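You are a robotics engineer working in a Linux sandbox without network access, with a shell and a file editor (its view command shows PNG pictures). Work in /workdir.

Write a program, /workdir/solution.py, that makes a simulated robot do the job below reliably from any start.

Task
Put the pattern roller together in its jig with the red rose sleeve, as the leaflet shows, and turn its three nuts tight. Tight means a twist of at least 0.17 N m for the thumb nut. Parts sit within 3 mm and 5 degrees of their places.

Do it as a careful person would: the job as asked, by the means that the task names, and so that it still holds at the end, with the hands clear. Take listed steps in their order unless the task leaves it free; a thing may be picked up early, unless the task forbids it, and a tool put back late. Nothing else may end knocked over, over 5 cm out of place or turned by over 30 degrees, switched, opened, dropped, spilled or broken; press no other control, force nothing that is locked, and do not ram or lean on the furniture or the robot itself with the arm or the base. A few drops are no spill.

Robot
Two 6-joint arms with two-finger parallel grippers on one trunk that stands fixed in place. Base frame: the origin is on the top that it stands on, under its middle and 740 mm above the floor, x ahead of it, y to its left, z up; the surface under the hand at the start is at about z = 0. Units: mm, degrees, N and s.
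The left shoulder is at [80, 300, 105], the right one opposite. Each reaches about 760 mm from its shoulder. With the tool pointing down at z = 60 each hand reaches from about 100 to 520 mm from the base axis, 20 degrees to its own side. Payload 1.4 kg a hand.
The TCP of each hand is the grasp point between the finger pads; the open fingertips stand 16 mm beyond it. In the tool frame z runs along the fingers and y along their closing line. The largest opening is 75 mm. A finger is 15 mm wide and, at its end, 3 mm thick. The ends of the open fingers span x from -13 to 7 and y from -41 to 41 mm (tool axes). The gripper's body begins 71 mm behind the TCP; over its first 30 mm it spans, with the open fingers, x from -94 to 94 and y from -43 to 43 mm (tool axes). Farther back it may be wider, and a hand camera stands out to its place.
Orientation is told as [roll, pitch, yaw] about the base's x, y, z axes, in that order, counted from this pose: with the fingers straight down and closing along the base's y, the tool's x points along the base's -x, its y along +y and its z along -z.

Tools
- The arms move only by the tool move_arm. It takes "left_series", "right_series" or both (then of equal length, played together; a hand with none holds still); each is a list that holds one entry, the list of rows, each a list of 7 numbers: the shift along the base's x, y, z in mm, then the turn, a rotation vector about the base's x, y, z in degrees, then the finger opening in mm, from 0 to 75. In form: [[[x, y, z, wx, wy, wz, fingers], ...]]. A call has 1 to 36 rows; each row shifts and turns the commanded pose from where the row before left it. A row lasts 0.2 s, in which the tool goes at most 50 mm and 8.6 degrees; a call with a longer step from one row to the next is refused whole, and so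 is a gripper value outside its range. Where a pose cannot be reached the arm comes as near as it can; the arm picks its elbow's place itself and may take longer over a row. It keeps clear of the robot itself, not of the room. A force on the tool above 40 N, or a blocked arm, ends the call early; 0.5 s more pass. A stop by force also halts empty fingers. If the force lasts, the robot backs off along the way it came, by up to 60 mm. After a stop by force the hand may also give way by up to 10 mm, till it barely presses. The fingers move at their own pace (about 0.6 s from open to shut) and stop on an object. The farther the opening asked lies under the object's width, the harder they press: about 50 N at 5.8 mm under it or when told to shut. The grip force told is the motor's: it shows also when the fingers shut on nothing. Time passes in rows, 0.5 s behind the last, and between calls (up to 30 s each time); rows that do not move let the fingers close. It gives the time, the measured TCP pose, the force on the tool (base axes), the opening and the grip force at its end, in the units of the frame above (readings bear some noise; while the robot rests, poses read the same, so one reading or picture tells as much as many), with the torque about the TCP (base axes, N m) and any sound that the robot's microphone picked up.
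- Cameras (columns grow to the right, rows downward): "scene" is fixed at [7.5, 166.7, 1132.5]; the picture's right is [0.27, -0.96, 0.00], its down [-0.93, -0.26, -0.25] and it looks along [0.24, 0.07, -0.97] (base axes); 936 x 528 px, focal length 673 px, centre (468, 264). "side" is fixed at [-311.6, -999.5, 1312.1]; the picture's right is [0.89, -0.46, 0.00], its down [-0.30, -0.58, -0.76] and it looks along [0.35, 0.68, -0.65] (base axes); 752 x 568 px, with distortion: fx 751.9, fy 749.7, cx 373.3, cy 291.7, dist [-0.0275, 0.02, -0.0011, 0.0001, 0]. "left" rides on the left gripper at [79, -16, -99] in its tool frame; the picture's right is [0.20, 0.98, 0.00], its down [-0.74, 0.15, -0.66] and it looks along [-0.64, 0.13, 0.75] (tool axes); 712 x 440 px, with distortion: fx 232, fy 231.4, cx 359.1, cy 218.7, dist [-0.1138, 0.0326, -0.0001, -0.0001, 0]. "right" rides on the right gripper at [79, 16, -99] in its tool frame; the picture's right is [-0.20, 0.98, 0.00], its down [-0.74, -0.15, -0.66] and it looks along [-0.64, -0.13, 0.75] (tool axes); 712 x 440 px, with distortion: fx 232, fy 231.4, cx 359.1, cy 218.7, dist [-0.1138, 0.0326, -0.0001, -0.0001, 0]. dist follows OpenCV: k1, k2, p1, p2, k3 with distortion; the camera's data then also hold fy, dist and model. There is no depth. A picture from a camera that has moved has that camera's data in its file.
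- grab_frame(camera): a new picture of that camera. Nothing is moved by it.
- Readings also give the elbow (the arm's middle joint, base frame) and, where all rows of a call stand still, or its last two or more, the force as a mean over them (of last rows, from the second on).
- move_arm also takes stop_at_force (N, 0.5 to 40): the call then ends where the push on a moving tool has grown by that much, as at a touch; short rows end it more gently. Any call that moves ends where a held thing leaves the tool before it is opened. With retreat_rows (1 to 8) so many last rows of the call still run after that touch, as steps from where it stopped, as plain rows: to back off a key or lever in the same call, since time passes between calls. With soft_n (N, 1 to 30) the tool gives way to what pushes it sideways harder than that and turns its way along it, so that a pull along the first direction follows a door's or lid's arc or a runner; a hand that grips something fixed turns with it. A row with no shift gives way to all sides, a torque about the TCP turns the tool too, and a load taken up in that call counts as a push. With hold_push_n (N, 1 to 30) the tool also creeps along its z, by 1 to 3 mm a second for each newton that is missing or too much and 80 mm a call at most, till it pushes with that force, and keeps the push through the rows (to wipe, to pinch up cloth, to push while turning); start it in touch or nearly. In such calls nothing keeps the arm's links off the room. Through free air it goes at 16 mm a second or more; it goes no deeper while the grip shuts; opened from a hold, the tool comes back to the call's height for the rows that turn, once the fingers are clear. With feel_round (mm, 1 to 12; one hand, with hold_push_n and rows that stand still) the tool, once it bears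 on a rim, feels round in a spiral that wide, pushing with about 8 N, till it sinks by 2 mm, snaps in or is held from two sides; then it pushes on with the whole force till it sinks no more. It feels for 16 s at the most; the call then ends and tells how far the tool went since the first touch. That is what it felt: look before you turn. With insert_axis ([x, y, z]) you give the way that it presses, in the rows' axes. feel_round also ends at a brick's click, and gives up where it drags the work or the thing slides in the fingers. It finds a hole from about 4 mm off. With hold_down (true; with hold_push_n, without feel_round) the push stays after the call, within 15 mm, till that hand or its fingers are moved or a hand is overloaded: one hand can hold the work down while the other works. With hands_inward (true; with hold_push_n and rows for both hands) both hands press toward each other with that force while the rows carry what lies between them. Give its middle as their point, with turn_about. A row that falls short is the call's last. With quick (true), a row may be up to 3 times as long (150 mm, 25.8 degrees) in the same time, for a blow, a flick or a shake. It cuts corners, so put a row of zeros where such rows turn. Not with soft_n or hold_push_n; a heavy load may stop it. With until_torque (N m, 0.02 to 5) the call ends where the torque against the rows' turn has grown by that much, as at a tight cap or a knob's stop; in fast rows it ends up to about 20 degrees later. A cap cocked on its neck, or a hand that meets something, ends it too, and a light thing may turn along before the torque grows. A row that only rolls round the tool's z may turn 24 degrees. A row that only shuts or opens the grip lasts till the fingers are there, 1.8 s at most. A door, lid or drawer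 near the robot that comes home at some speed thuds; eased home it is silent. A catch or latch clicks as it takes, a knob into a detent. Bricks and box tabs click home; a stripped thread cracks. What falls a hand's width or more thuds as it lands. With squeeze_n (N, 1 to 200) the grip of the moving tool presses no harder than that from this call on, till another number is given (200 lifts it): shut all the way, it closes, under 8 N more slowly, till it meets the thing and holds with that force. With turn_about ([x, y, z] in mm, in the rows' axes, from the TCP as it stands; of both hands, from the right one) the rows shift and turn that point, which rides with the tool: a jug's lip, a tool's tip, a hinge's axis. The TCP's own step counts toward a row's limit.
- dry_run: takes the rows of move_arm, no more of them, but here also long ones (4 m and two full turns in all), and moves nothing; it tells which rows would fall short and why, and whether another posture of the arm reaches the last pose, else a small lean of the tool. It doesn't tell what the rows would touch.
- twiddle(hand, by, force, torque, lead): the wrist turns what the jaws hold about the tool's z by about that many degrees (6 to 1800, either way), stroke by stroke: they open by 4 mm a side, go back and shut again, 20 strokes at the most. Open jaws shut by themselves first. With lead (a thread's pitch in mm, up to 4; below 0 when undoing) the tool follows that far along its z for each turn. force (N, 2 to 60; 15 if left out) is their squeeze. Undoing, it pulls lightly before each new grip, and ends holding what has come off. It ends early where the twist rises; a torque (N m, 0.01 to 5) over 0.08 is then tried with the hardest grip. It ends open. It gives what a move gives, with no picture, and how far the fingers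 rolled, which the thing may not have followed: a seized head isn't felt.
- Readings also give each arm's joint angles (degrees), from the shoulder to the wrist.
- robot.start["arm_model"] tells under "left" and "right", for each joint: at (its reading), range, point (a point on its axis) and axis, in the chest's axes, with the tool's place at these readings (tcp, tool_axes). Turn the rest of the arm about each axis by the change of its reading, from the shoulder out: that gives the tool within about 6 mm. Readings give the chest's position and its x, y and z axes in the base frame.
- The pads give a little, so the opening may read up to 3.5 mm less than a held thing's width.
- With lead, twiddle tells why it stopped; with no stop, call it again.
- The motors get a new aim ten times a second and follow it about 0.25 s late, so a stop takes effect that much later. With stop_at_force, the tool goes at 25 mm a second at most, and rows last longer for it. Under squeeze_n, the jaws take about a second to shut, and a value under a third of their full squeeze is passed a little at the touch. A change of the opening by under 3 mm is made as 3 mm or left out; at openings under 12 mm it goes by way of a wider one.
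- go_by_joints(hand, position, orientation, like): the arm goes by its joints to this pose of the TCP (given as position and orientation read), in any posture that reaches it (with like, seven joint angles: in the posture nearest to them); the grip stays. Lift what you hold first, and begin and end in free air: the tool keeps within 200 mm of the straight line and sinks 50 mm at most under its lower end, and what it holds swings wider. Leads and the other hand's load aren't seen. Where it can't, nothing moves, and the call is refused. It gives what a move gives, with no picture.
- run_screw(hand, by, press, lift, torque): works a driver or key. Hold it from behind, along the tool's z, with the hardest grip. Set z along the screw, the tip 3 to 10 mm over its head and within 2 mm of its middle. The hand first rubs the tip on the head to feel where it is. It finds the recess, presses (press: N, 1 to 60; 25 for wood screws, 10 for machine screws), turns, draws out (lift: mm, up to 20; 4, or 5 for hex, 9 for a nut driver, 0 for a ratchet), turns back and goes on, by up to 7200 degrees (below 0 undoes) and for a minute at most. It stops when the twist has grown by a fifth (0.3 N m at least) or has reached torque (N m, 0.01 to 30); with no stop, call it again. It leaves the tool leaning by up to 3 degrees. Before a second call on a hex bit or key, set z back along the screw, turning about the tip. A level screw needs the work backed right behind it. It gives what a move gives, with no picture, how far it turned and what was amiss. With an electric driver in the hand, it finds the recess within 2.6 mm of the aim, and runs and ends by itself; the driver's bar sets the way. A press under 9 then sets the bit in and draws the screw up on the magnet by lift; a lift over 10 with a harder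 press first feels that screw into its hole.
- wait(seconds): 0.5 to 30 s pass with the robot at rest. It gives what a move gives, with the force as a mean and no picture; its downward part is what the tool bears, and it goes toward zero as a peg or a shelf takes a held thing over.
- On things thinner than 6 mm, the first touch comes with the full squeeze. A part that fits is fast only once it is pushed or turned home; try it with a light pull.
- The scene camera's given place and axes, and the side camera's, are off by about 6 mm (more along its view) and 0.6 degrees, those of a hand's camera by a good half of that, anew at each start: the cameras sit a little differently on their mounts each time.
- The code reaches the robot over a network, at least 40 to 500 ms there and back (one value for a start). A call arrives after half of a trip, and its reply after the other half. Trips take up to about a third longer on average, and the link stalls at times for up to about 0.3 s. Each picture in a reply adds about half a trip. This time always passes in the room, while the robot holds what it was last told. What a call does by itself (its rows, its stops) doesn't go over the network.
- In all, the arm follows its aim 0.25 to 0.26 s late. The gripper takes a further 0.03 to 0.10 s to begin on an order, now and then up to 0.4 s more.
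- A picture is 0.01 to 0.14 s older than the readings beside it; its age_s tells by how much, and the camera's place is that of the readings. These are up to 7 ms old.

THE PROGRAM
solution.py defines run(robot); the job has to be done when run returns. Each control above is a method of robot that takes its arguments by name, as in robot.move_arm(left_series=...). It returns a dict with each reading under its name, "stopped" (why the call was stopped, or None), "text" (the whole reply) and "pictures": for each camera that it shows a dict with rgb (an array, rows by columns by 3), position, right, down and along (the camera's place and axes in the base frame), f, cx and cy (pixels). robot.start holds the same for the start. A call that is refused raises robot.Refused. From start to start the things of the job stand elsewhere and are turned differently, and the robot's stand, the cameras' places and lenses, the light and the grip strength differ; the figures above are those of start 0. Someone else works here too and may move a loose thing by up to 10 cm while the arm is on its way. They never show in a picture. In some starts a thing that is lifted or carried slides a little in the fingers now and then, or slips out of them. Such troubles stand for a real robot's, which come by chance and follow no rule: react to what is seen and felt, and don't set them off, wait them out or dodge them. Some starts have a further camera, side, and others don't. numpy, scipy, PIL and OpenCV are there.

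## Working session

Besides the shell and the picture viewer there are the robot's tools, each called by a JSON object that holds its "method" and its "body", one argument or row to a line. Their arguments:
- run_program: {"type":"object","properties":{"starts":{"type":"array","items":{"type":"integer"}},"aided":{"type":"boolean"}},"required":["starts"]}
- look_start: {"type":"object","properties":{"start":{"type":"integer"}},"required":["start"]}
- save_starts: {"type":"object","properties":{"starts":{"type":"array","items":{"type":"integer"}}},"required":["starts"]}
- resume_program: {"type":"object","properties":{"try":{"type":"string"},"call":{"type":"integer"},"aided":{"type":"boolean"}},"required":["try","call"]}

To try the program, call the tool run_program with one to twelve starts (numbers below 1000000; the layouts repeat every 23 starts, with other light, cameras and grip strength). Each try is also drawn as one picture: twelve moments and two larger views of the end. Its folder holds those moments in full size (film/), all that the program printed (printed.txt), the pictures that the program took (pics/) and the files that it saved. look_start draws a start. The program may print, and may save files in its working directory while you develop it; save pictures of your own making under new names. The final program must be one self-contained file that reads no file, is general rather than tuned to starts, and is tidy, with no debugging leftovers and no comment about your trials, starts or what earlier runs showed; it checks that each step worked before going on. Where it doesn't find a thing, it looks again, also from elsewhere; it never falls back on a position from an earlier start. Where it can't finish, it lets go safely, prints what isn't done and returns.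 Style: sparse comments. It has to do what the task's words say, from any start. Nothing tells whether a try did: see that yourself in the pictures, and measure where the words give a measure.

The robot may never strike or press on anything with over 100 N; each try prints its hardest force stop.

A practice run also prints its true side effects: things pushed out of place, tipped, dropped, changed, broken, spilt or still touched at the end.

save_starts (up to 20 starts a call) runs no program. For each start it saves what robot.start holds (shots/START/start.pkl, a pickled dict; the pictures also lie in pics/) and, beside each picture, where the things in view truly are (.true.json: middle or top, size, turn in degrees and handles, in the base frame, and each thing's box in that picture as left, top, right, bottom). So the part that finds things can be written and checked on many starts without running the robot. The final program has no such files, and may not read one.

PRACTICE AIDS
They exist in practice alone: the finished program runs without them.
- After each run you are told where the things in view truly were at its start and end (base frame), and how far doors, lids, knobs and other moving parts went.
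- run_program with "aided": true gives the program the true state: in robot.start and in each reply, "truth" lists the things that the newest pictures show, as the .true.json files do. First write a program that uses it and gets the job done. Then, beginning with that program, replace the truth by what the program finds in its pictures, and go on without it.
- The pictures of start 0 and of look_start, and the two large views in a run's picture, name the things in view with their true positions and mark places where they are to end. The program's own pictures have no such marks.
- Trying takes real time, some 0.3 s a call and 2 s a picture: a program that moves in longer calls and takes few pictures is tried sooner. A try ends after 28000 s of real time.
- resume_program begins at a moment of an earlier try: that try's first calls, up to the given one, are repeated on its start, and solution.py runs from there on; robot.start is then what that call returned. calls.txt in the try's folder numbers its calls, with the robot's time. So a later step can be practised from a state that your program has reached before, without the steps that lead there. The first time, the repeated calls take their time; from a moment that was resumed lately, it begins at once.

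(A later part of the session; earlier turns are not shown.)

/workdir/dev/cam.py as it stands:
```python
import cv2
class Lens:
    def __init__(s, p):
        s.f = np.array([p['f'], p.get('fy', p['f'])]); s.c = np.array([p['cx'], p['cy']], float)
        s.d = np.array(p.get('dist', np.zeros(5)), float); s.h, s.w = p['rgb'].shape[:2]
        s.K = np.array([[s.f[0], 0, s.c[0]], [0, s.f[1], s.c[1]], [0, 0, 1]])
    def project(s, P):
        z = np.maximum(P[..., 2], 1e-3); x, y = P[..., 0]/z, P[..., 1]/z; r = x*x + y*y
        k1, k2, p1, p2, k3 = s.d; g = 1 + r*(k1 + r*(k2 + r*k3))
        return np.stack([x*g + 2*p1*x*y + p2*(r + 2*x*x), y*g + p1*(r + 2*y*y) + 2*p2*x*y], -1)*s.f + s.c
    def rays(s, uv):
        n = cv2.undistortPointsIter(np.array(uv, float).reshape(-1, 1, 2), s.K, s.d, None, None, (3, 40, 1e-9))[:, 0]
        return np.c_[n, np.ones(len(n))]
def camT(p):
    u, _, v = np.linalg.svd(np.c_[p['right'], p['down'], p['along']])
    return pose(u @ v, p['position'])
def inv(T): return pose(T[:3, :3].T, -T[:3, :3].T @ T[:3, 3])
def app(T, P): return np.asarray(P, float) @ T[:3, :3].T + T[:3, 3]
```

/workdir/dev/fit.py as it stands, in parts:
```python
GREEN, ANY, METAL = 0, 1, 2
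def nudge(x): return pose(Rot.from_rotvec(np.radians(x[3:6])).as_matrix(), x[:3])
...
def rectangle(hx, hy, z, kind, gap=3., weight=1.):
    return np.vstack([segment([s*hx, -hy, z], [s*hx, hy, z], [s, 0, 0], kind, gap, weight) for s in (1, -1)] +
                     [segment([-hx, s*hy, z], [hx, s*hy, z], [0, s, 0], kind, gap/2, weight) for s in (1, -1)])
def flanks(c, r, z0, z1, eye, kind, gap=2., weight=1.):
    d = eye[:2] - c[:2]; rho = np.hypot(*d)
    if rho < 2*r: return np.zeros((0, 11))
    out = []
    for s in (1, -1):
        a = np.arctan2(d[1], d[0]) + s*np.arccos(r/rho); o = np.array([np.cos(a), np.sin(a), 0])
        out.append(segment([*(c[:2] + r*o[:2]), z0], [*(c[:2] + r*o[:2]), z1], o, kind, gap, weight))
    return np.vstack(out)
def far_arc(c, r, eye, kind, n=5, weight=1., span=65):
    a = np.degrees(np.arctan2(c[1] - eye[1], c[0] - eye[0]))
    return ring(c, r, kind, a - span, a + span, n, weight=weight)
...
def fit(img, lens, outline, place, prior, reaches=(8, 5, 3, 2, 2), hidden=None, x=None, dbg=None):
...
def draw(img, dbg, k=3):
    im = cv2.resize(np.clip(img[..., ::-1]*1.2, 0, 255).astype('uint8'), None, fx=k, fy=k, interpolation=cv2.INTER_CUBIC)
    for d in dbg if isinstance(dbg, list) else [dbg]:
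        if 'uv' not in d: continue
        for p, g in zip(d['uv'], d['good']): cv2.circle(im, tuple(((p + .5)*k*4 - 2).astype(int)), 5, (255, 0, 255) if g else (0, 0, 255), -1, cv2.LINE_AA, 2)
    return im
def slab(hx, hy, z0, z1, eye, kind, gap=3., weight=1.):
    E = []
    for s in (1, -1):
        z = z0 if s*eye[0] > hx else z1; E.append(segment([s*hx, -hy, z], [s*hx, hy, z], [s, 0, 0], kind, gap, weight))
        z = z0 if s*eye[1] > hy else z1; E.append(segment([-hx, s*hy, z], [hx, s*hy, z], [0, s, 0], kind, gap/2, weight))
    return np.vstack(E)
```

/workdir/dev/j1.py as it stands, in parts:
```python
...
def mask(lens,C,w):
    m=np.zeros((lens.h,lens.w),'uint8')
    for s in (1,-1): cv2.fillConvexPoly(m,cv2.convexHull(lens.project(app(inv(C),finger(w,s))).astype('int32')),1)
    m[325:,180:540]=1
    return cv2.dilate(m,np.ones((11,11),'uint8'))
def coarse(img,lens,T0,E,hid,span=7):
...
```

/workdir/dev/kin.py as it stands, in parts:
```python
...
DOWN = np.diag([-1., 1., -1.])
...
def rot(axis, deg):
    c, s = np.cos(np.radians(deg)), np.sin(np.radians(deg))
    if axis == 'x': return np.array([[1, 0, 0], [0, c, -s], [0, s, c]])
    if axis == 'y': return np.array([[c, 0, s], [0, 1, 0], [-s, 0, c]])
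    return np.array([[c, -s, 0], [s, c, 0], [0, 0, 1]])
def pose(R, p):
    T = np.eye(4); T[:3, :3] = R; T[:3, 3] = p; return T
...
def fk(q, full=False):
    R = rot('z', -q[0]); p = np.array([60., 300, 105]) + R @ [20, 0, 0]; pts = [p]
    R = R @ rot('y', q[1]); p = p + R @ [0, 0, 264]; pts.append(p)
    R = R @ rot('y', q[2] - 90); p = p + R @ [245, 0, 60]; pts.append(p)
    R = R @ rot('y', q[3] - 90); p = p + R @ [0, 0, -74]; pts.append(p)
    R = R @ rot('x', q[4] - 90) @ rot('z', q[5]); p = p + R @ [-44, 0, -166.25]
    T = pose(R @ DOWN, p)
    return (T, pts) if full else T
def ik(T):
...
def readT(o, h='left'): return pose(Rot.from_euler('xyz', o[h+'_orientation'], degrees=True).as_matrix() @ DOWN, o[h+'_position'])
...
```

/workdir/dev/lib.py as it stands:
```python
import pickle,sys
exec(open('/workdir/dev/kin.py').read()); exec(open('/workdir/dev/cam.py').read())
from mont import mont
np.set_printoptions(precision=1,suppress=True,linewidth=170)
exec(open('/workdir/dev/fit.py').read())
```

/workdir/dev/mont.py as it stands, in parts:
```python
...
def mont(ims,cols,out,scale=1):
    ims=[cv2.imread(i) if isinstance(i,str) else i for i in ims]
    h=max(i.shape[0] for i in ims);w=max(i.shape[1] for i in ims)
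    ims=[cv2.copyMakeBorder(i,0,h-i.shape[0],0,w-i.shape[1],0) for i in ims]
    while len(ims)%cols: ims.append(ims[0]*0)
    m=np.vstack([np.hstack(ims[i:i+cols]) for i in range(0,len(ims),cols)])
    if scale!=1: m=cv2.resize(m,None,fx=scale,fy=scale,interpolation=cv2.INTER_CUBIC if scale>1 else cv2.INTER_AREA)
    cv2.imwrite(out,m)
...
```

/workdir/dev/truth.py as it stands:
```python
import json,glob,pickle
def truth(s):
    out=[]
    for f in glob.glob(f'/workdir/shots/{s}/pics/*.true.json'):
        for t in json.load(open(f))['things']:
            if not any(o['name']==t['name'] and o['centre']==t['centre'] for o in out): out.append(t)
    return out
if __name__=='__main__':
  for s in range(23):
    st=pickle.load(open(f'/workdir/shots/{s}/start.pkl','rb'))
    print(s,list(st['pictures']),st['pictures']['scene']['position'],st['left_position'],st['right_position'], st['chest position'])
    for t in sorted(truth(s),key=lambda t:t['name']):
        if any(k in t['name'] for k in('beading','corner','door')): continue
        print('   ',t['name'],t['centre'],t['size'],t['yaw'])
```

```bash
cd /workdir; cat dev/j3.py dev/mont.py; python3 dev/truth.py | head -120; cat shots/0/pics/000_scene.true.json | head -c 2500
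```

```text
import sys; sys.path.insert(0,'dev')
from lib import *
from scipy.optimize import least_squares
np.set_printoptions(precision=2)
V=pickle.load(open('dev/j2.pkl','rb'))
def log6(T): return np.r_[T[:3,3],Rot.from_matrix(T[:3,:3]).as_rotvec(degrees=True)]
def torque(q):
    def U(q):
        T,p=fk(q,True); w=T[:3,3]+T[:3,:3]@[-44,0,-100]
        return (1.2*(p[0][2]+p[1][2])/2+1.0*(p[1][2]+p[2][2])/2+.45*p[2][2]+.4*p[3][2]+.7*w[2])*9.81e-3
    return np.array([(U(q+d)-U(q-d))/np.radians(.02) for d in np.eye(6)*.01])
for run in ('005_start13','005_start7'):
  W=[v for v in V if v['run']==run]
  for k,v in enumerate(W): v['tau']=torque(v['q'])
  for name,use in (('off+mount',[1,1,0,0,0]),('+flex',[1,1,1,0,0]),('+flex+base',[1,1,1,1,0]),('+flex+scale',[1,1,1,0,1])):
    sig=np.r_[[4]*6,[4]*3,[.6]*3,[1]*6,[3]*3,[1]*3,[1]*6]*np.repeat(use,6)+1e-5
    def pred(x,v): return nudge(x[18:24])@fk(v['q']+x[:6]-x[12:18]*v['tau']+x[24:30]*(v['q']-[0,0,90,80,90,0])/57)@v['M']@nudge(x[6:12])
    def res(x):
        r=[x/sig]
        for v in W:
            e=log6(inv(v['J'])@v['C']@inv(pred(x,v))@v['J']); r.append(np.linalg.cholesky(v['info']).T@e)
        return np.concatenate(r)
    s=least_squares(res,np.zeros(30),x_scale=sig,loss='soft_l1',f_scale=3)
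    print(run,name,'cost',round(s.cost),*[s.x[6*i:6*i+6] for i in range(5) if use[i]])
    E=np.array([log6(pose(np.eye(3),[0,0,-139])@inv(v['J'])@v['C']@inv(pred(s.x,v))@v['J']@pose(np.eye(3),[0,0,139])) for v in W])
    print('   rms',E.std(0))
    if name=='+flex': print(E)
print(np.array([v['tau'] for v in W[:7]]))
import cv2,numpy as np,sys
def mont(ims,cols,out,scale=1):
    ims=[cv2.imread(i) if isinstance(i,str) else i for i in ims]
    h=max(i.shape[0] for i in ims);w=max(i.shape[1] for i in ims)
    ims=[cv2.copyMakeBorder(i,0,h-i.shape[0],0,w-i.shape[1],0) for i in ims]
    while len(ims)%cols: ims.append(ims[0]*0)
    m=np.vstack([np.hstack(ims[i:i+cols]) for i in range(0,len(ims),cols)])
    if scale!=1: m=cv2.resize(m,None,fx=scale,fy=scale,interpolation=cv2.INTER_CUBIC if scale>1 else cv2.INTER_AREA)
    cv2.imwrite(out,m)
if __name__=='__main__': mont(sys.argv[3:],int(sys.argv[1]),'/workdir/pics/t.png',float(sys.argv[2]))
0 ['scene', 'right', 'left', 'side'] [   7.5  166.7 1132.5] [398.4, 298.2, 131.5] [398.5, -298.0, 131.7] [0.1, 0.2, 104.7]
    foam roller [247.0, 632.0, 50.0] [48.0, 48.0, 100.0] 160.0
    plate rest [424.0, 199.0, 7.0] [102.0, 60.0, 14.0] -62.0
    roller frame [325.0, 350.0, 74.0] [170.0, 36.0, 130.0] -90.0
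    roller leaflet [600.0, 333.0, 133.0] [420.0, 193.0, 265.0] -92.0
    rose sleeve [132.0, 606.0, 48.0] [52.0, 52.0, 95.0] 119.0
    side plate [424.0, 199.0, 18.0] [170.0, 36.0, 8.0] -62.0
    thumb nut [241.0, 169.0, 7.0] [24.0, 24.0, 14.0] -121.0
    thumb nut [192.0, 219.0, 7.0] [24.0, 24.0, 14.0] -20.0
    thumb nut [229.0, 285.0, 7.0] [24.0, 24.0, 14.0] -64.0
    wooden core [441.0, 454.0, 50.0] [44.0, 44.0, 100.0] -51.0
    wooden handle [388.0, 349.0, 51.0] [29.0, 29.0, 102.0] -28.0
1 ['scene', 'right', 'left', 'side'] [   4.6 -121.1 1101.3] [159.3, 538.8, 125.0] [400.0, -297.7, 113.3] [-0.2, -0.1, 105.0]
    foam roller [441.0, 431.0, 50.0] [48.0, 48.0, 100.0] -50.0
    ribbed sleeve [395.0, 620.0, 48.0] [52.0, 52.0, 95.0] 0.0
    roller frame [325.0, 350.0, 74.0] [170.0, 36.0, 130.0] -90.0
    rose sleeve [235.0, 439.0, 48.0] [52.0, 52.0, 95.0] -138.0
    side plate [441.0, 267.0, 18.0] [170.0, 36.0, 8.0] -107.0
    thumb nut [243.0, 243.0, 7.0] [24.0, 24.0, 14.0] 33.0
    thumb nut [120.0, 153.0, 7.0] [24.0, 24.0, 14.0] -113.0
    thumb nut [250.0, 142.0, 7.0] [24.0, 24.0, 14.0] 99.0
    wooden core [430.0, 539.0, 50.0] [44.0, 44.0, 100.0] -105.0
    wooden handle [215.0, 357.0, 51.0] [29.0, 29.0, 102.0] -174.0
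2 ['scene', 'right', 'left', 'side'] [ 174.6  103.6 1136.2] [159.1, 538.7, 125.7] [399.4, -297.7, 130.3] [0.1, 0.0, 104.9]
    cork block [285.0, -575.0, 20.0] [96.0, 54.0, 40.0] 2.0
    foam roller [425.0, 527.0, 50.0] [48.0, 48.0, 100.0] 133.0
    knob holder [435.0, -575.0, 13.0] [56.0, 56.0, 26.0] -90.0
    ribbed sleeve [395.0, 670.0, 48.0] [52.0, 52.0, 95.0] 0.0
    roller frame [325.0, 400.0, 74.0] [170.0, 36.0, 130.0] -90.0
    rose sleeve [223.0, 530.0, 48.0] [52.0, 52.0, 95.0] -150.0
    side plate [422.0, 259.0, 18.0] [170.0, 36.0, 8.0] -75.0
    thumb nut [110.0, 369.0, 7.0] [24.0, 24.0, 14.0] 150.0
    thumb nut [225.0, 272.0, 7.0] [24.0, 24.0, 14.0] -122.0
    thumb nut [448.0, 441.0, 7.0] [24.0, 24.0, 14.0] 18.0
    wooden core [347.0, 583.0, 50.0] [44.0, 44.0, 100.0] 4.0
    wooden handle [219.0, 130.0, 14.0] [29.0, 29.0, 102.0] -19.0
3 ['scene', 'right', 'left', 'side'] [  29.4 -230.4 1484.2] [399.2, 297.8, 123.2] [399.9, -298.6, 130.6] [-0.2, 0.1, 105.2]
    foam roller [99.0, 677.0, 50.0] [48.0, 48.0, 100.0] -13.0
    plate rest [424.0, 255.0, 7.0] [102.0, 60.0, 14.0] -90.0
    roller frame [325.0, 400.0, 74.0] [170.0, 36.0, 130.0] -90.0
    roller leaflet [598.0, 427.0, 133.0] [420.0, 193.0, 265.0] -88.0
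    rose sleeve [243.0, 364.0, 48.0] [52.0, 52.0, 95.0] 32.0
    side plate [424.0, 255.0, 18.0] [170.0, 36.0, 8.0] -90.0
    thumb nut [150.0, 280.0, 7.0] [24.0, 24.0, 14.0] 141.0
    thumb nut [307.0, 140.0, 7.0] [24.0, 24.0, 14.0] 167.0
    thumb nut [320.0, 202.0, 7.0] [24.0, 24.0, 14.0] 166.0
    wooden core [93.0, 464.0, 50.0] [44.0, 44.0, 100.0] -13.0
    wooden handle [278.0, 529.0, 51.0] [29.0, 29.0, 102.0] -81.0
4 ['scene', 'right', 'left', 'side'] [ 421.9  244.3 1138.8] [399.1, 297.6, 119.8] [397.2, -298.7, 131.1] [-0.0, -0.1, 105.0]
    foam roller [148.0, 583.0, 50.0] [48.0, 48.0, 100.0] -41.0
    plate rest [411.0, 218.0, 7.0] [102.0, 60.0, 14.0] -86.0
    roller frame [325.0, 400.0, 74.0] [170.0, 36.0, 130.0] -90.0
    roller leaflet [607.0, 413.0, 133.0] [420.0, 193.0, 265.0] -90.0
    rose sleeve [317.0, 568.0, 48.0] [52.0, 52.0, 95.0] -143.0
    side plate [411.0, 218.0, 18.0] [170.0, 36.0, 8.0] -86.0
    thumb nut [296.0, 267.0, 7.0] [24.0, 24.0, 14.0] -102.0
    thumb nut [203.0, 227.0, 7.0] [24.0, 24.0, 14.0] 18.0
    thumb nut [449.0, 410.0, 7.0] [24.0, 24.0, 14.0] 106.0
    wooden core [241.0, 373.0, 50.0] [44.0, 44.0, 100.0] -121.0
    wooden handle [195.0, 300.0, 51.0] [29.0, 29.0, 102.0] 109.0
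5 ['scene', 'right', 'left', 'side'] [ 345.6  281.  1212. ] [398.8, 298.1, 125.7] [397.6, -298.4, 131.1] [0.1, -0.1, 104.8]
    foam roller [99.0, 498.0, 50.0] [48.0, 48.0, 100.0] 49.0
    plate rest [420.0, 218.0, 7.0] [102.0, 60.0, 14.0] -123.0
    roller frame [325.0, 400.0, 74.0] [170.0, 36.0, 130.0] -90.0
    roller leaflet [614.0, 400.0, 133.0] [420.0, 193.0, 265.0] -90.0
    rose sleeve [149.0, 758.0, 48.0] [52.0, 52.0, 95.0] -1.0
    side plate [420.0, 218.0, 18.0] [170.0, 36.0, 8.0] -123.0
    thumb nut [318.0, 191.0, 7.0] [24.0, 24.0, 14.0] 129.0
    thumb nut [467.0, 385.0, 7.0] [24.0, 24.0, 14.0] 1.0
    thumb nut [421.0, 363.0, 7.0] [24.0, 24.0, 14.0] 30.0
    wooden core [406.0, 444.0, 50.0] [44.0, 44.0, 100.0] -35.0
    wooden handle [46.0, 168.0, 51.0] [29.0, 29.0, 102.0] 115.0
6 ['scene', 'right', 'left', 'side'] [ 242.4 -123.  1082.4] [398.0, 297.6, 135.2] [396.7, -298.0, 130.0] [-0.0, -0.0, 104.9]
    foam roller [400.0, 305.0, 50.0] [48.0, 48.0, 100.0] 155.0
    plate rest [445.0, 171.0, 7.0] [102.0, 60.0, 14.0] -100.0
    ribbed sleeve [395.0, 470.0, 48.0] [52.0, 52.0, 95.0] 0.0
    roller frame [325.0, 200.0, 74.0] [170.0, 36.0, 130.0] -90.0
    rose sleeve [185.0, 347.0, 48.0] [52.0, 52.0, 95.0] -86.0
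    side plate [445.0, 171.0, 18.0] [170.0, 36.0, 8.0] -100.0
    thumb nut [431.0, -35.0, 7.0] [24.0, 24.0, 14.0] 126.0
    thumb nut [161.0, 59.0, 7.0] [24.0, 24.0, 14.0] 24.0
    thumb nut [250.0, 59.0, 7.0] [24.0, 24.0, 14.0] 45.0
    wooden core [249.0, 229.0, 50.0] [44.0, 44.0, 100.0] -76.0
    wooden handle [245.0, -60.0, 51.0] [29.0, 29.0, 102.0] -12.0
7 ['scene', 'right', 'left', 'side'] [-173.   387.6 1171. ] [397.5, 298.1, 132.3] [397.2, -298.2, 130.9] [-0.0, 0.2, 105.0]
    foam roller [200.0, 433.0, 50.0] [48.0, 48.0, 100.0] -146.0
    plate rest [365.0, 272.0, 7.0] [102.0, 60.0, 14.0] -75.0
    roller frame [275.0, 450.0, 74.0] [170.0, 36.0, 130.0] -90.0
    roller leaflet [552.0, 486.0, 133.0] [420.0, 193.0, 265.0] -93.0
    rose sleeve [136.0, 737.0, 48.0] [52.0, 52.0, 95.0] 123.0
    side plate [365.0, 272.0, 18.0] [170.0, 36.0, 8.0] -75.0
    thumb nut [403.0, 459.0, 7.0] [24.0, 24.0, 14.0] 171.0
    thumb nut [85.0, 483.0, 7.0] [24.0, 24.0, 14.0] 89.0
    thumb nut [139.0, 286.0, 7.0] [24.0, 24.0, 14.0] -161.0
    wooden core [114.0, 571.0, 50.0] [44.0, 44.0, 100.0] 91.0
    wooden handle [224.0, 227.0, 51.0] [29.0, 29.0, 102.0] 95.0
8 ['scene', 'right', 'left', 'side'] [  57.4  -58.  1085.5] [159.6, 538.8, 133.3] [398.0, -297.8, 134.2] [0.2, 0.1, 105.0]
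    foam roller [305.0, 510.0, 50.0] [48.0, 48.0, 100.0] 36.0
    ribbed sleeve [395.0, 620.0, 48.0] [52.0, 52.0, 95.0] 0.0
    roller frame [325.0, 350.0, 74.0] [170.0, 36.0, 130.0] -90.0
    rose sleeve [199.0, 615.0, 48.0] [52.0, 52.0, 95.0] -112.0
    side plate [421.0, 226.0, 18.0] [170.0, 36.0, 8.0] -93.0
    thumb nut [160.0, 437.0, 7.0] [24.0, 24.0, 14.0] 159.0
    thumb nut [257.0, 412.0, 7.0] [24.0, 24.0, 14.0] 122.0
    thumb nut [323.0, 176.0, 7.0] [24.0, 24.0, 14.0] 44.0
    wooden core [253.0, 269.0, 50.0] [44.0, 44.0, 100.0] 63.0
    wooden handle [216.0, 167.0, 51.0] [29.0, 29.0, 102.0] -77.0
9 ['scene', 'right', 'left', 'side'] [  45.2 -210.1  979.7] [398.9, 297.6, 131.4] [398.3, -297.8, 130.9] [-0.0, -0.0, 105.1]
    foam roller [292.0, 425.0, 50.0] [48.0, 48.0, 100.0] -155.0
    plate rest [439.0, 121.0, 7.0] [102.0, 60.0, 14.0] -90.0
    ribbed sleeve [395.0, 470.0, 48.0] [52.0, 52.0, 95.0] 0.0
    roller frame [325.0, 200.0, 74.0] [170.0, 36.0, 130.0] -90.0
    rose sleeve [445.0, 267.0, 48.0] [52.0, 52.0, 95.0] -23.0
    side plate [439.0, 121.0, 18.0] [170.0, 36.0, 8.0] -90.0
    thumb nut [247.0, 28.0, 7.0] [24.0, 24.0, 14.0] -50.0
    thumb nut [385.0, -15.0, 7.0] [24.0, 24.0, 14.0] -146.0
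    thumb nut [361.0, 46.0, 7.0] [24.0, 24.0, 14.0] 4.0
    wooden core [223.0, 202.0, 50.0] [44.0, 44.0, 100.0] -34.0
    wooden handle [155.0, 146.0, 51.0] [29.0, 29.0, 102.0] 46.0
10 ['scene', 'right', 'left', 'side'] [ 194.2 -155.2 1096.9] [399.7, 297.9, 115.6] [399.3, -298.0, 131.0] [-0.0, 0.1, 105.1]
{"time_s": 0.0, "things": [{"name": "wooden core", "centre": [441.0, 454.0, 50.0], "size": [44.0, 44.0, 100.0], "yaw": -51.0, "tilt": 0, "foot_top_z": [0.0, 100.0], "box": [365, 117, 393, 161]}, {"name": "rose sleeve", "centre": [132.0, 606.0, 48.0], "size": [52.0, 52.0, 95.0], "yaw": 119.0, "tilt": 0, "foot_top_z": [0.0, 95.0], "box": [207, 260, 256, 301]}, {"name": "foam roller", "centre": [247.0, 632.0, 50.0], "size": [48.0, 48.0, 100.0], "yaw": 160.0, "tilt": 0, "foot_top_z": [0.0, 100.0], "box": [217, 190, 264, 235]}, {"name": "wooden handle", "centre": [388.0, 349.0, 51.0], "size": [29.0, 29.0, 102.0], "yaw": -28.0, "tilt": 0, "foot_top_z": [0.0, 102.0]}, {"name": "side plate", "centre": [424.0, 199.0, 18.0], "size": [170.0, 36.0, 8.0], "yaw": -62.0, "tilt": 0, "foot_top_z": [14.0, 22.0], "box": [466, 172, 565, 211]}, {"name": "thumb nut", "centre": [241.0, 169.0, 7.0], "size": [24.0, 24.0, 14.0], "yaw": -121.0, "tilt": 0, "foot_top_z": [0.0, 14.0], "box": [497, 288, 512, 303]}, {"name": "thumb nut", "centre": [192.0, 219.0, 7.0], "size": [24.0, 24.0, 14.0], "yaw": -20.0, "tilt": 0, "foot_top_z": [0.0, 14.0], "box": [461, 308, 475, 323]}, {"name": "thumb nut", "centre": [229.0, 285.0, 7.0], "size": [24.0, 24.0, 14.0], "yaw": -64.0, "tilt": 0, "foot_top_z": [0.0, 14.0], "box": [429, 277, 444, 292]}, {"name": "roller frame", "centre": [325.0, 350.0, 74.0], "size": [170.0, 36.0, 130.0], "yaw": -90.0, "tilt": 0, "foot_top_z": [9.0, 139.0], "box": [393, 206, 467, 244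]}, {"name": "plate rest", "centre": [424.0, 199.0, 7.0], "size": [102.0, 60.0, 14.0], "yaw": -62.0, "tilt": 0, "foot_top_z": [0.0, 14.0], "box": [484, 172, 547, 216]}, {"name": "roller leaflet", "centre": [600.0, 333.0, 133.0], "size": [420.0, 193.0, 265.0], "yaw": -92.0, "tilt": 0, "foot_top_z": [0.0, 265.0], "box": [345, 0, 619, 168]}, {"name": "door leaflet", "centre": [614.0, -340.0, 133.0], "size": [420.0, 193.0, 265.0], "yaw": -90.0, "tilt": 0, "foot_top_z": [0.0, 265.0], "box": [708, 39, 936, 248]}, {"name": "long beading strip", "centre": [345.0, -118.0, 8.0], "size": [184.0, 14.0, 16.0], "yaw": 0.0, "tilt": 0, "foot_top_z": [0.0, 16.0], "box": [666, 233, 698, 337]}, {"name": "long beading strip", "centre": [345.0, -70.0, 8.0], "size": [184.0, 14.0, 16.0], "yaw": 2.0, "tilt": 0, "foot_top_z": [0.0, 16.0], "box": [640, 225, 669, 330]}, {"name": "corner rose", "centre": [385.0, 50.0, 10.0], "size": [30.0, 30.0, 20.0], "yaw": -87.0, "tilt": 0, "foot_top_z": [0.0, 20.0], "box": [582, 226,Traceback (most recent call last):
  File "/workdir/dev/truth.py", line 14, in <module>
    print('   ',t['name'],t['centre'],t['size'],t['yaw'])
    ~~~~~^^^^^^^^^^^^^^^^^^^^^^^^^^^^^^^^^^^^^^^^^^^^^^^^
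BrokenPipeError: [Errno 32] Broken pipe
```

View /workdir/start0/pics/000_scene.png

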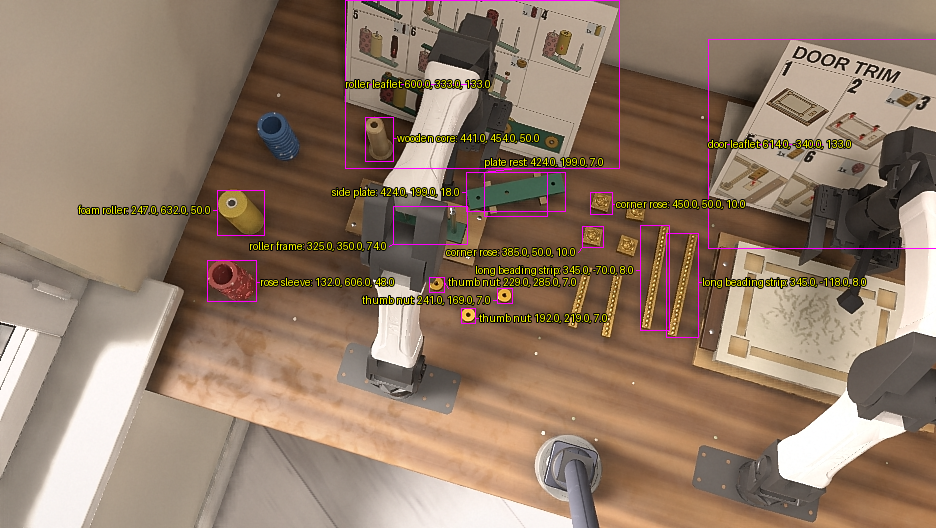

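View /workdir/start0/pics/000_left.png

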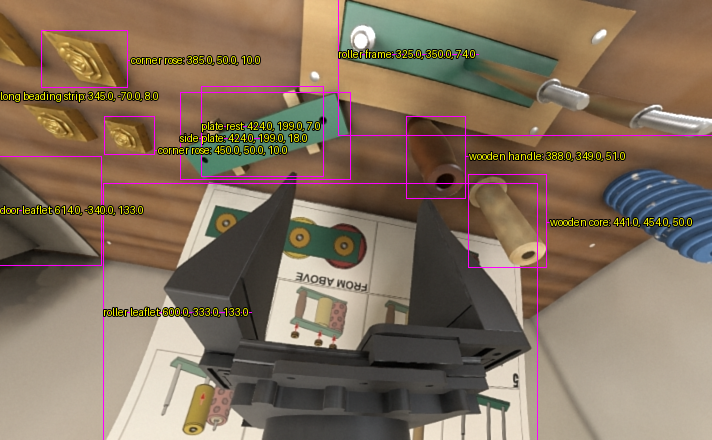

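View /workdir/start0/pics/000_side.png

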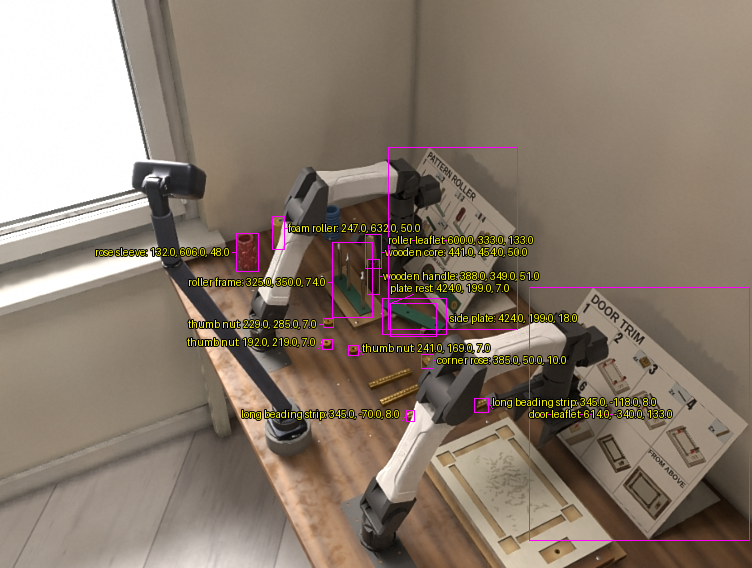

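```bash
cd /workdir; cat > dev/j5.py <<'EOF'
import sys; sys.path.insert(0,'dev')
from lib import *
from j1 import mask, coarse
RODS=[67,16,-67]
def jig(eye):
    E=[slab(18.16,85,15.6,17,eye,GREEN), rectangle(49.73,114.5,15.4,ANY,5,.6)]
    for y in RODS:
        E+=[flanks(np.array([0,y]),3,124,137,eye,ANY,1.5), far_arc(np.array([0,y,138.5]),3.06,eye,METAL), flanks(np.array([0,y]),5,50,117,eye,ANY,3,.6)]
    return np.vstack(E)
if __name__=='__main__':
  out=[]
  for run in sys.argv[1:]:
    A=pickle.load(open(f'runs/{run}/log.pkl','rb'))
    L=[o for o in A if 'left' in o['pictures']]
    J=pose(np.eye(3),[t for o in L for t in o['truth'] if t['name']=='roller frame'][0]['centre'][:2]+[0])
    ims=[];dq=None;prev=None
    for i,o in enumerate(L):
        p=o['pictures']['left'];ln=Lens(p);img=p['rgb'].astype('f');M=inv(readT(o))@camT(p);hid=mask(ln,M,o['left_grip_width'])
        q=ik(readT(o))
        best=None
        for T0,sp in [(inv(fk(q)@M)@J,8)]+([] if dq is None else [(inv(fk(q+dq)@M)@J,2)]):
            T0=coarse(img,ln,T0,jig(inv(T0)[:3,3])[::3],hid,sp)
            d={}
            x,info,n,fr=fit(img,ln,jig,lambda x:T0@nudge(x),[8,8,8,3,3,3],hidden=hid,dbg=d)
            T0=T0@nudge(x)
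            x,info,n,fr=fit(img,ln,jig,lambda x:T0@nudge(x),[8,8,8,3,3,3],(4,3,2,2),hidden=hid,dbg=d)
            if best is None or n>best[0]: best=(n,fr,J@inv(T0@nudge(x)),info,d)
        n,fr,C,info,d=best; qq=ik(C@inv(M)); e=qq-q if qq is not None else np.zeros(6)
        if fr>.6: dq=e
        print(i,q,'dq',e.round(2).tolist(),n,round(fr,2))
        out.append(dict(run=run,i=i,q=q,C=C,M=M,info=info,J=J,cmd=o['cmd'],fr=fr,n=n,qprev=prev if prev is not None else q)); prev=q; ims.append(draw(img,d,1))
    mont(ims[:12],3,f'pics/{run}.png')
  pickle.dump(out,open('dev/j5.pkl','wb'))
EOF
time python3 dev/j5.py 008_start14 008_start21
```

```text
0 [-86.7  -7.9  80.8  80.4  55.7 -92.9] dq [-1.21, 0.92, -0.53, 0.01, -0.77, -1.4] 468 0.89
1 [-99.1  -7.2  89.6  81.4  57.  100.4] dq [-1.25, -0.34, 0.15, -0.06, 0.04, -1.65] 471 0.9
2 [-77.1 -20.4 116.1  76.6  63.3 112.2] dq [-2.67, -0.51, 1.59, -0.56, -0.95, -3.02] 459 0.88
3 [-51.3 -25.1  85.5  84.7  91.  112.2] dq [-3.0, -1.88, 1.89, -1.42, -1.86, -2.34] 470 0.9
4 [-60.7   2.8  93.4  84.5  62.5 103.2] dq [-1.78, -1.59, 3.01, -1.7, -0.8, -2.3] 490 0.94
5 [-60.  -26.5  85.2  76.8  75.2 -70.6] dq [-2.96, 0.27, -0.24, -0.3, -2.39, -1.77] 476 0.91
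6 [ -51.4   15.    68.1   72.    55.6 -106.6] dq [-0.28, -0.86, 1.05, -1.03, 0.05, -0.12] 449 0.86
7 [ -72.3   -2.6   58.9   61.    64.5 -114.4] dq [-1.6, -0.23, 0.35, -0.69, -1.36, -0.06] 439 0.84
8 [-27.2 -17.1  65.5  72.3  95.4 -99.2] dq [-0.81, -0.19, -0.54, -0.27, -0.77, -0.1] 484 0.93
9 [-30.4  24.4  58.6  80.6 110.4 -76.3] dq [0.04, -1.01, 1.8, -1.85, -0.46, -0.16] 467 0.89
10 [-41.8 -23.7 111.6  75.   58.7 -46.8] dq [-0.28, -0.15, 0.07, -0.58, -0.13, -0.81] 446 0.85
11 [-40.9   2.5  82.9  84.4  83.2 -45.9] dq [-1.23, -0.83, 1.42, -1.71, -0.93, -1.29] 468 0.91
12 [-33.1 -27.2 104.   69.4  99.3 -43.2] dq [-1.37, -0.39, 0.1, -0.89, -1.21, -1.07] 451 0.91
13 [-37.5   2.6  78.2  84.3  77.7  67.7] dq [-1.34, -2.04, 2.73, -2.01, -0.53, -1.35] 425 0.93
14 [-49.1 -29.1 119.2  66.   68.3 109.8] dq [-1.6, -2.01, 1.82, -0.84, -0.69, -1.45] 464 0.9
15 [-31.5 -25.6 113.9  70.5  93.6 113.3] dq [-1.53, -2.05, 1.79, -1.27, -0.76, -1.37] 486 0.94
16 [-18.3   2.3  79.9  81.1 106.6 110.5] dq [-0.52, -2.27, 2.74, -2.08, -0.22, -0.64] 460 0.9
17 [ -7.2 -23.6 104.2  79.3 100.6 109.9] dq [-0.18, -2.1, 1.77, -1.31, 0.16, -0.26] 406 0.98
18 [-19.2 -15.4  78.5  83.8  55.8  16.6] dq [-0.52, -1.17, 1.24, -1.4, -0.08, -0.62] 484 0.93
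19 [ -8.7 -19.1 107.5  61.4  69.4  15.7] dq [-0.09, -1.32, 1.34, -1.69, 0.34, -0.22] 464 0.89
20 [-10.2  -7.6  96.1  80.  101.7  -6.5] dq [0.02, -1.29, 1.2, -1.59, -0.12, -0.3] 441 0.92
21 [ -4.4 -27.8  80.9  63.4 115.  -97.4] dq [1.39, -0.11, -0.58, -0.12, 1.27, 0.67] 501 0.96
22 [ 18.2 -26.8 107.1  76.4 121.4 -82. ] dq [1.97, -0.18, 0.12, -0.17, 1.18, 2.04] 397 0.94
23 [ 18.7  -1.6  93.9  84.4 118.9  -1.5] dq [0.74, -0.74, 0.79, -1.27, 0.55, 0.7] 472 0.9
24 [ 9.3 20.9 57.4 78.5 83.3 47.1] dq [0.46, -1.74, 3.15, -2.7, 0.82, -0.2] 412 0.87
25 [  7.9 -17.4  79.1  63.6  63.9  65.3] dq [1.14, -1.43, 1.99, -2.17, 1.47, 0.12] 477 0.92
26 [ 25.5 -10.7  84.9  56.1  96.5  71.1] dq [0.81, -1.04, 1.61, -1.73, 1.05, -0.19] 449 0.86
27 [28.  -9.9 60.9 78.9 70.1 68.6] dq [1.77, -1.6, 2.74, -2.76, 2.24, 0.58] 475 0.92
28 [ 38.  -27.5  99.8  57.6 121.   66.2] dq [1.19, -0.65, 0.67, -1.03, 1.48, 0.15] 456 0.87
29 [ 43.   11.7  59.2  84.6 102.2  61.1] dq [0.71, -0.79, 1.76, -1.97, 1.05, 0.17] 440 0.84
30 [ 34.7 -16.9  85.1  84.6 100.6  29.3] dq [2.05, -0.78, 1.39, -1.79, 1.87, 1.21] 465 0.89
31 [  44.9   -0.5   97.    84.3  122.1 -111.8] dq [2.09, 0.04, 0.9, -0.76, 0.94, 2.31] 472 0.9
32 [ 57.6 -23.9  90.2  82.2 124.   60.4] dq [2.5, -0.33, 0.97, -0.71, 2.36, 1.71] 454 0.87
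33 [ 80.6 -11.9  94.1  79.3 119.5  75.3] dq [1.73, 0.14, 0.54, -1.03, 1.52, 0.98] 477 0.91
0 [-55.8 -21.7  89.5  85.3  62.4 111.6] dq [1.34, -0.22, 1.65, 0.02, 1.77, 2.27] 478 0.91
1 [-51.2  -9.9  95.7  85.   58.5 -61.2] dq [1.48, -0.67, 2.09, -1.29, 0.65, 3.09] 467 0.89
2 [-33.6   1.   76.5  83.9  68.4 -68.9] dq [0.95, -0.66, 1.74, -0.6, 1.05, 2.54] 434 0.83
3 [-28.2 -16.9 106.   80.9  61.2  91.6] dq [1.43, 0.35, 0.47, 0.02, 2.09, 2.61] 420 0.85
4 [ -7.6 -26.8  87.   78.4  91.3 110.5] dq [1.9, 0.38, 0.63, 0.79, 3.05, 2.43] 458 0.88
5 [-18.2  15.   72.7  84.8  78.  104.2] dq [0.67, 1.21, -0.58, 1.28, 1.66, 1.58] 490 0.94
6 [-2.5 -5.9 57.6 79.1 56.6 66.8] dq [0.58, 1.8, -1.18, 1.15, 2.38, 1.71] 449 0.86
7 [-10.6 -22.3  93.8  81.   64.   48.4] dq [1.43, 0.57, 0.39, -0.14, 2.46, 2.51] 470 0.9
8 [-21.9 -16.3 104.2  83.7  64.2 -42.5] dq [1.78, -0.16, 0.87, -0.77, 1.39, 3.1] 416 0.84
9 [ -5.1 -23.2  95.3  76.9  83.3 -59.2] dq [1.34, 0.23, 0.78, -0.11, 1.67, 2.43] 448 0.86
10 [-18.5 -10.1  71.5  69.8  97.5 -87.7] dq [1.37, 0.21, 0.64, 0.5, 1.54, 1.97] 413 0.8
11 [  16.9  -27.4  105.5   73.7   86.3 -105.4] dq [0.59, -0.28, 1.59, -0.34, 1.16, 1.64] 369 0.9
12 [  6.1   4.6  62.5  76.8 115.7 -74. ] dq [0.43, -0.03, 1.2, -0.12, 0.8, 1.26] 456 0.88
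13 [ 14.6 -21.5 103.8  74.6 122.5 -30. ] dq [0.17, 0.43, 0.81, -0.47, 1.21, 1.03] 436 0.83
14 [ 0.7 -3.  92.3 81.3 61.6 -6.1] dq [0.91, 0.09, 0.62, -0.55, 1.71, 2.16] 461 0.88
15 [17.8 11.7 83.5 65.5 62.6 49.8] dq [0.56, 1.19, -0.75, 0.82, 2.52, 1.59] 470 0.9
16 [ 17.7 -29.4  83.4  56.3  65.4  76.6] dq [0.59, 0.64, 0.44, 0.56, 2.47, 1.12] 469 0.9
17 [  8.   -9.6  68.3  83.6  96.5 100.9] dq [-0.61, 0.65, 0.3, 0.78, 0.96, 0.74] 456 0.87
18 [ 36.5 -11.3  81.5  83.  114.8 105.6] dq [-0.06, 1.13, -0.13, 0.96, 1.85, 1.02] 415 0.88
19 [40.5  0.5 53.6 56.8 97.  99.8] dq [-0.28, 1.51, -1.04, 1.75, 1.35, 0.73] 456 0.87
20 [30.1 14.8 55.1 85.6 76.6 55.6] dq [0.48, 1.43, -0.9, 1.12, 2.5, 1.33] 494 0.94
21 [ 44.7 -16.4  66.5  83.5  86.4  48.8] dq [0.29, 0.33, 0.9, 0.25, 2.4, 1.04] 470 0.9
22 [ 45.6 -23.8 114.8  56.6 101.6  21.2] dq [-0.26, 0.63, 0.53, -0.21, 1.44, 0.4] 455 0.87
23 [ 27.7 -20.3  87.   79.1  81.4  14.2] dq [0.31, 0.52, 0.47, 0.1, 1.8, 1.15] 462 0.88
24 [ 28.4   2.6  87.3  84.2 115.7   7. ] dq [0.07, 0.21, 0.65, -0.31, 1.75, 1.01] 464 0.9
25 [ 32.5 -10.5  78.6  75.9  97.8 -98.4] dq [0.07, -0.2, 1.36, -0.04, 0.84, 1.04] 475 0.91
26 [  55.3  -13.6   95.9   79.5  103.9 -111. ] dq [-0.51, -0.1, 1.12, 0.16, 0.76, 0.33] 451 0.86
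27 [  70.2  -26.7  113.6   68.7  117.9 -110.6] dq [-1.32, -0.0, 1.14, -0.26, 0.36, -0.47] 460 0.89
28 [  62.2    0.9   65.9   78.8  119.1 -106.2] dq [-0.38, 0.18, 0.96, 0.15, 0.57, 0.35] 450 0.88
29 [ 59.3 -16.7 109.5  77.5 119.9 -45. ] dq [-0.12, -0.35, 1.58, -0.91, 1.54, 0.39] 418 0.9
30 [ 55.    7.8  77.6  84.8 102.   24.4] dq [0.18, 0.65, 0.42, 0.13, 2.23, 1.0] 466 0.89
31 [ 60.4 -29.6  90.   63.   97.   67.7] dq [-0.93, 0.68, 0.42, 0.63, 1.25, 0.23] 469 0.9
32 [ 64.5   0.1  60.8  55.7 109.5  94.4] dq [-0.49, 0.97, 0.11, 1.13, 1.5, 0.41] 461 0.88
33 [ 77.9 -12.9  78.6  83.  124.   68. ] dq [-1.41, 0.24, 0.7, -0.08, 1.16, -0.57] 460 0.88
real	0m35.359s
user	0m35.208s
sys	0m0.209s
```

```bash
cd /workdir; cat > dev/j6.py <<'EOF'
import sys; sys.path.insert(0,'dev')
from lib import *
from scipy.optimize import least_squares
np.set_printoptions(precision=2)
V=pickle.load(open('dev/j5.pkl','rb'))
def log6(T): return np.r_[T[:3,3],Rot.from_matrix(T[:3,:3]).as_rotvec(degrees=True)]
def torque(q):
    def U(q):
        T,p=fk(q,True); w=T[:3,3]+T[:3,:3]@[-44,0,-100]
        return (1.2*(p[0][2]+p[1][2])/2+1.0*(p[1][2]+p[2][2])/2+.45*p[2][2]+.4*p[3][2]+.7*w[2])*9.81e-3
    return np.array([(U(q+d)-U(q-d))/np.radians(.02) for d in np.eye(6)*.01])
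def fkt(q,l,t):
    R = rot('z', -q[0])@rot('x',t[0]); p = np.array([60., 300, 105]) + R @ [20+l[0], l[5], 0]
    R = R @ rot('y', q[1])@rot('x',t[1])@rot('z',t[2]); p = p + R @ [0, 0, 264+l[1]]
    R = R @ rot('y', q[2] - 90)@rot('x',t[3])@rot('z',t[4]); p = p + R @ [245+l[2], 0, 60]
    R = R @ rot('y', q[3] - 90); p = p + R @ [l[4], 0, -74+l[3]]
    R = R @ rot('x', q[4] - 90)@rot('y',t[5]) @ rot('z', q[5]); p = p + R @ [-44, 0, -166.25]
    return pose(R @ DOWN, p)
B=pose(np.eye(3),[60,300,0])
blocks=dict(off=[4]*6,mount=[4,4,4,.6,.6,.6],mountb=[10,10,10,3,3,3],flex=[1]*6,base=[20,20,20,2,2,2],shift=[20,20,20,1e-4,1e-4,1e-4],scale=[1]*6,back=[.5]*6,link=[3]*6,twist=[1.5]*6,tool=[4,4,4,3,3,3],sin=[1]*6,cos=[1]*6)
for run in ('008_start14','008_start21'):
  W=[v for v in V if v['run']==run]
  for v in W:
    v['tau']=torque(v['q']); v['dir']=np.sign(v['q']-v['qprev'])
  for name in sys.argv[1:]:
    use=name.split(); sig=np.concatenate([blocks[k] for k in use])
    def pred(x,v):
        g={k:np.zeros(6) for k in blocks}; g.update({k:x[6*i:6*i+6] for i,k in enumerate(use)})
        q=v['q']+g['off']-g['flex']*v['tau']+g['scale']*(v['q']-[0,0,90,80,90,0])/57+g['back']*v['dir']+g['sin']*np.sin(np.radians(v['q']))+g['cos']*np.cos(np.radians(v['q']))
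        return B@nudge(g['base']+g['shift'])@inv(B)@fkt(q,g['link'],g['twist'])@nudge(g['tool'])@v['M']@nudge(g['mount']+g['mountb'])
    def res(x):
        r=[x/sig]
        for v in W:
            e=log6(inv(v['J'])@v['C']@inv(pred(x,v))@v['J']); r.append(np.linalg.cholesky(v['info']).T@e)
        return np.concatenate(r)
    s=least_squares(res,np.zeros(len(sig)),x_scale=sig,loss='soft_l1',f_scale=3)
    E=np.array([log6(pose(np.eye(3),[0,0,-139])@inv(v['J'])@v['C']@inv(pred(s.x,v))@v['J']@pose(np.eye(3),[0,0,139])) for v in W])
    print(run[-2:],name,round(s.cost),'rms',E.std(0).round(2).tolist(),'\n     ',*([s.x[6*i:6*i+6].round(2).tolist() for i in range(len(use))]))
EOF
time python3 dev/j6.py 'off mount shift' 'off mount base' 'off mount shift flex' 'off mount base flex' 'off mount shift flex back' 'off mount shift flex scale' 'off mount shift flex link' 'off mount shift flex twist' 'off mountb shift flex'  'off mount base flex back scale link twist'
```

```text
14 off mount shift 947 rms [0.56, 0.7, 0.76, 0.34, 0.24, 0.13] 
      [0.1, -0.04, 0.6, -1.52, 0.41, -0.34] [1.24, 1.56, 1.66, -0.04, -0.02, -0.25] [-3.66, -2.59, 2.76, -0.0, -0.0, -0.0]
14 off mount base 631 rms [0.58, 0.66, 0.67, 0.24, 0.24, 0.13] 
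      [0.1, 0.39, 0.42, -1.48, 0.41, -0.34] [1.01, 2.03, 1.74, 0.05, 0.01, -0.23] [-3.29, -2.57, -0.24, -0.1, -0.76, -0.03]
14 off mount shift flex 859 rms [0.51, 0.81, 0.75, 0.33, 0.26, 0.13] 
      [0.11, -0.25, 0.2, -1.22, 0.42, -0.29] [1.49, 1.13, 2.42, -0.03, -0.07, -0.23] [-3.14, -2.4, 2.51, -0.0, -0.0, -0.0] [0.0, 0.05, 0.03, 0.02, 0.67, 0.0]
14 off mount base flex 429 rms [0.46, 0.64, 0.63, 0.18, 0.23, 0.13] 
      [0.1, 0.17, 0.23, -1.4, 0.4, -0.24] [1.47, 0.86, 3.35, 0.07, -0.09, -0.17] [-2.78, -2.36, 0.51, -0.03, -0.94, -0.02] [0.0, 0.05, 0.04, 0.21, 1.15, 0.0]
14 off mount shift flex back 763 rms [0.54, 0.71, 0.78, 0.32, 0.26, 0.11] 
      [0.13, -0.16, -0.51, -1.01, 0.43, -0.38] [1.19, 0.95, 2.72, -0.01, 0.0, -0.3] [-3.21, -2.51, 1.98, -0.0, -0.0, -0.0] [-0.0, 0.06, 0.11, 0.04, 0.87, -0.0] [-0.08, -0.05, -0.01, 0.01, -0.03, -0.04]
14 off mount shift flex scale 779 rms [0.52, 0.77, 0.74, 0.35, 0.26, 0.15] 
      [0.08, -0.29, 0.53, -1.7, 0.39, -0.27] [1.59, 1.59, 1.29, -0.07, -0.09, -0.19] [-2.77, -2.41, 2.74, -0.0, -0.0, -0.0] [-0.0, 0.01, 0.08, 0.17, 0.28, 0.0] [0.12, 0.38, -0.05, 0.29, 0.04, -0.06]
14 off mount shift flex link 794 rms [0.42, 0.89, 0.75, 0.34, 0.22, 0.13] 
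      [0.1, 0.38, 0.03, -1.55, 0.39, -0.2] [1.55, 2.0, 1.67, -0.0, -0.1, -0.17] [-2.78, -2.27, 4.93, -0.0, -0.0, -0.0] [-0.0, -0.01, 0.02, 0.26, 0.37, -0.0] [-3.24, -1.04, 0.79, -2.25, -0.91, 0.29]
14 off mount shift flex twist 803 rms [0.51, 0.87, 0.72, 0.39, 0.26, 0.14] 
      [-0.15, -0.44, 0.93, -1.35, 0.4, -0.28] [1.32, 2.27, 1.31, -0.0, -0.06, -0.2] [-2.92, -2.3, 2.11, -0.0, -0.0, 0.0] [0.0, 0.06, -0.03, -0.05, 0.34, 0.0] [-0.03, -0.05, -0.22, 0.01, -0.03, -0.19]
14 off mountb shift flex 859 rms [0.51, 0.81, 0.75, 0.33, 0.26, 0.13] 
      [0.11, -0.25, 0.19, -1.22, 0.42, -0.93] [0.14, 1.04, 2.35, -0.03, 0.35, -0.71] [-3.17, -2.39, 2.49, -0.0, -0.0, -0.0] [0.0, 0.05, 0.03, 0.02, 0.67, 0.0]
14 off mount base flex back scale link twist 233 rms [0.36, 0.42, 0.53, 0.16, 0.22, 0.13] 
      [0.04, -0.15, 0.12, -1.86, 0.41, -0.21] [1.58, 1.19, 3.02, 0.06, -0.11, -0.14] [-2.23, -2.38, 2.45, 0.02, -0.96, -0.01] [-0.0, 0.13, 0.11, 0.54, -0.04, -0.0] [-0.1, -0.03, -0.0, 0.0, -0.01, -0.01] [0.07, -0.73, 0.02, 0.48, -0.48, -0.01] [0.8, -0.92, -3.46, -0.49, 1.23, 0.2] [-0.06, 0.01, -0.08, -0.04, -0.02, 0.01]
21 off mount shift 601 rms [0.49, 0.61, 0.7, 0.26, 0.2, 0.13] 
      [0.1, -0.4, 0.61, 1.32, 1.24, 0.91] [-1.68, -0.48, 1.69, -0.58, 0.27, -0.09] [6.42, -1.63, -1.44, 0.0, -0.0, -0.0]
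21 off mount base 560 rms [0.49, 0.63, 0.69, 0.23, 0.2, 0.13] 
      [0.07, -0.24, 0.6, 1.3, 1.23, 0.94] [-1.52, -0.49, 1.62, -0.59, 0.24, -0.07] [6.57, -1.61, -2.05, 0.1, -0.26, -0.02]
21 off mount shift flex 486 rms [0.56, 0.65, 0.6, 0.25, 0.22, 0.13] 
      [0.12, -0.72, -0.1, 1.41, 1.25, 1.0] [-1.62, -1.28, 3.5, -0.49, 0.25, -0.06] [6.68, -1.64, -0.15, 0.0, -0.0, -0.0] [0.0, 0.06, 0.13, 0.28, 0.85, 0.0]
21 off mount base flex 389 rms [0.53, 0.65, 0.63, 0.16, 0.2, 0.13] 
      [0.11, -0.35, -0.17, 1.44, 1.25, 0.94] [-1.8, -2.11, 4.18, -0.53, 0.3, -0.12] [7.15, -1.62, -0.99, 0.01, -0.56, -0.03] [-0.0, 0.06, 0.12, 0.36, 1.4, 0.0]
21 off mount shift flex back 409 rms [0.54, 0.62, 0.57, 0.26, 0.23, 0.11] 
      [0.15, -0.79, 0.09, 1.29, 1.26, 0.93] [-1.72, -0.84, 3.14, -0.48, 0.29, -0.11] [6.82, -1.65, -0.2, 0.0, -0.0, -0.0] [-0.0, 0.07, 0.12, 0.28, 0.79, -0.0] [-0.06, 0.01, 0.0, 0.01, 0.0, -0.02]
21 off mount shift flex scale 416 rms [0.5, 0.57, 0.6, 0.23, 0.2, 0.14] 
      [0.16, -0.32, -0.32, 1.16, 1.28, 1.04] [-1.61, -1.46, 2.89, -0.53, 0.24, -0.05] [6.82, -1.69, 0.28, 0.0, -0.0, -0.0] [0.0, -0.02, 0.21, 0.46, -0.27, -0.0] [0.0, 0.65, -0.04, 0.2, -0.43, -0.07]
21 off mount shift flex link 423 rms [0.5, 0.67, 0.65, 0.26, 0.19, 0.13] 
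      [0.14, -0.14, -0.49, 1.38, 1.31, 0.95] [-1.5, -0.59, 2.61, -0.5, 0.25, -0.1] [6.9, -1.57, 1.66, 0.0, -0.0, -0.0] [-0.0, -0.0, 0.12, 0.48, 0.47, 0.0] [-3.3, -0.76, 1.52, -3.08, -0.67, -0.53]
21 off mount shift flex twist 415 rms [0.56, 0.6, 0.57, 0.25, 0.22, 0.14] 
      [-0.07, -0.62, -0.3, 1.38, 0.98, 1.18] [-1.11, -1.3, 2.95, -0.56, 0.13, 0.05] [6.77, -1.59, -0.97, 0.0, -0.0, 0.0] [0.0, 0.05, 0.14, 0.23, 0.63, -0.0] [0.07, 0.14, -0.09, 0.14, -0.08, 0.13]
21 off mountb shift flex 484 rms [0.56, 0.65, 0.61, 0.25, 0.22, 0.13] 
      [0.13, -0.71, -0.13, 1.43, 1.25, -1.78] [-7.54, -1.47, 3.36, -0.49, 2.08, -2.14] [6.73, -1.58, -0.22, 0.0, -0.0, -0.0] [0.0, 0.06, 0.13, 0.28, 0.85, 0.0]
21 off mount base flex back scale link twist 208 rms [0.4, 0.5, 0.58, 0.15, 0.16, 0.1] 
      [0.11, 0.74, -0.69, 1.12, 1.21, 1.02] [-1.55, -2.13, 3.58, -0.56, 0.26, -0.08] [7.45, -1.58, 0.33, -0.08, -0.59, -0.03] [-0.0, -0.11, 0.21, 0.63, 0.31, 0.0] [-0.06, -0.02, 0.0, 0.01, 0.01, -0.01] [-0.0, 1.39, 0.02, 0.1, -0.42, -0.03] [-1.17, -0.18, 0.82, -1.21, -1.1, -0.53] [-0.0, 0.03, 0.02, 0.11, -0.07, 0.12]
real	0m53.988s
user	0m57.512s
sys	0m0.059s
```

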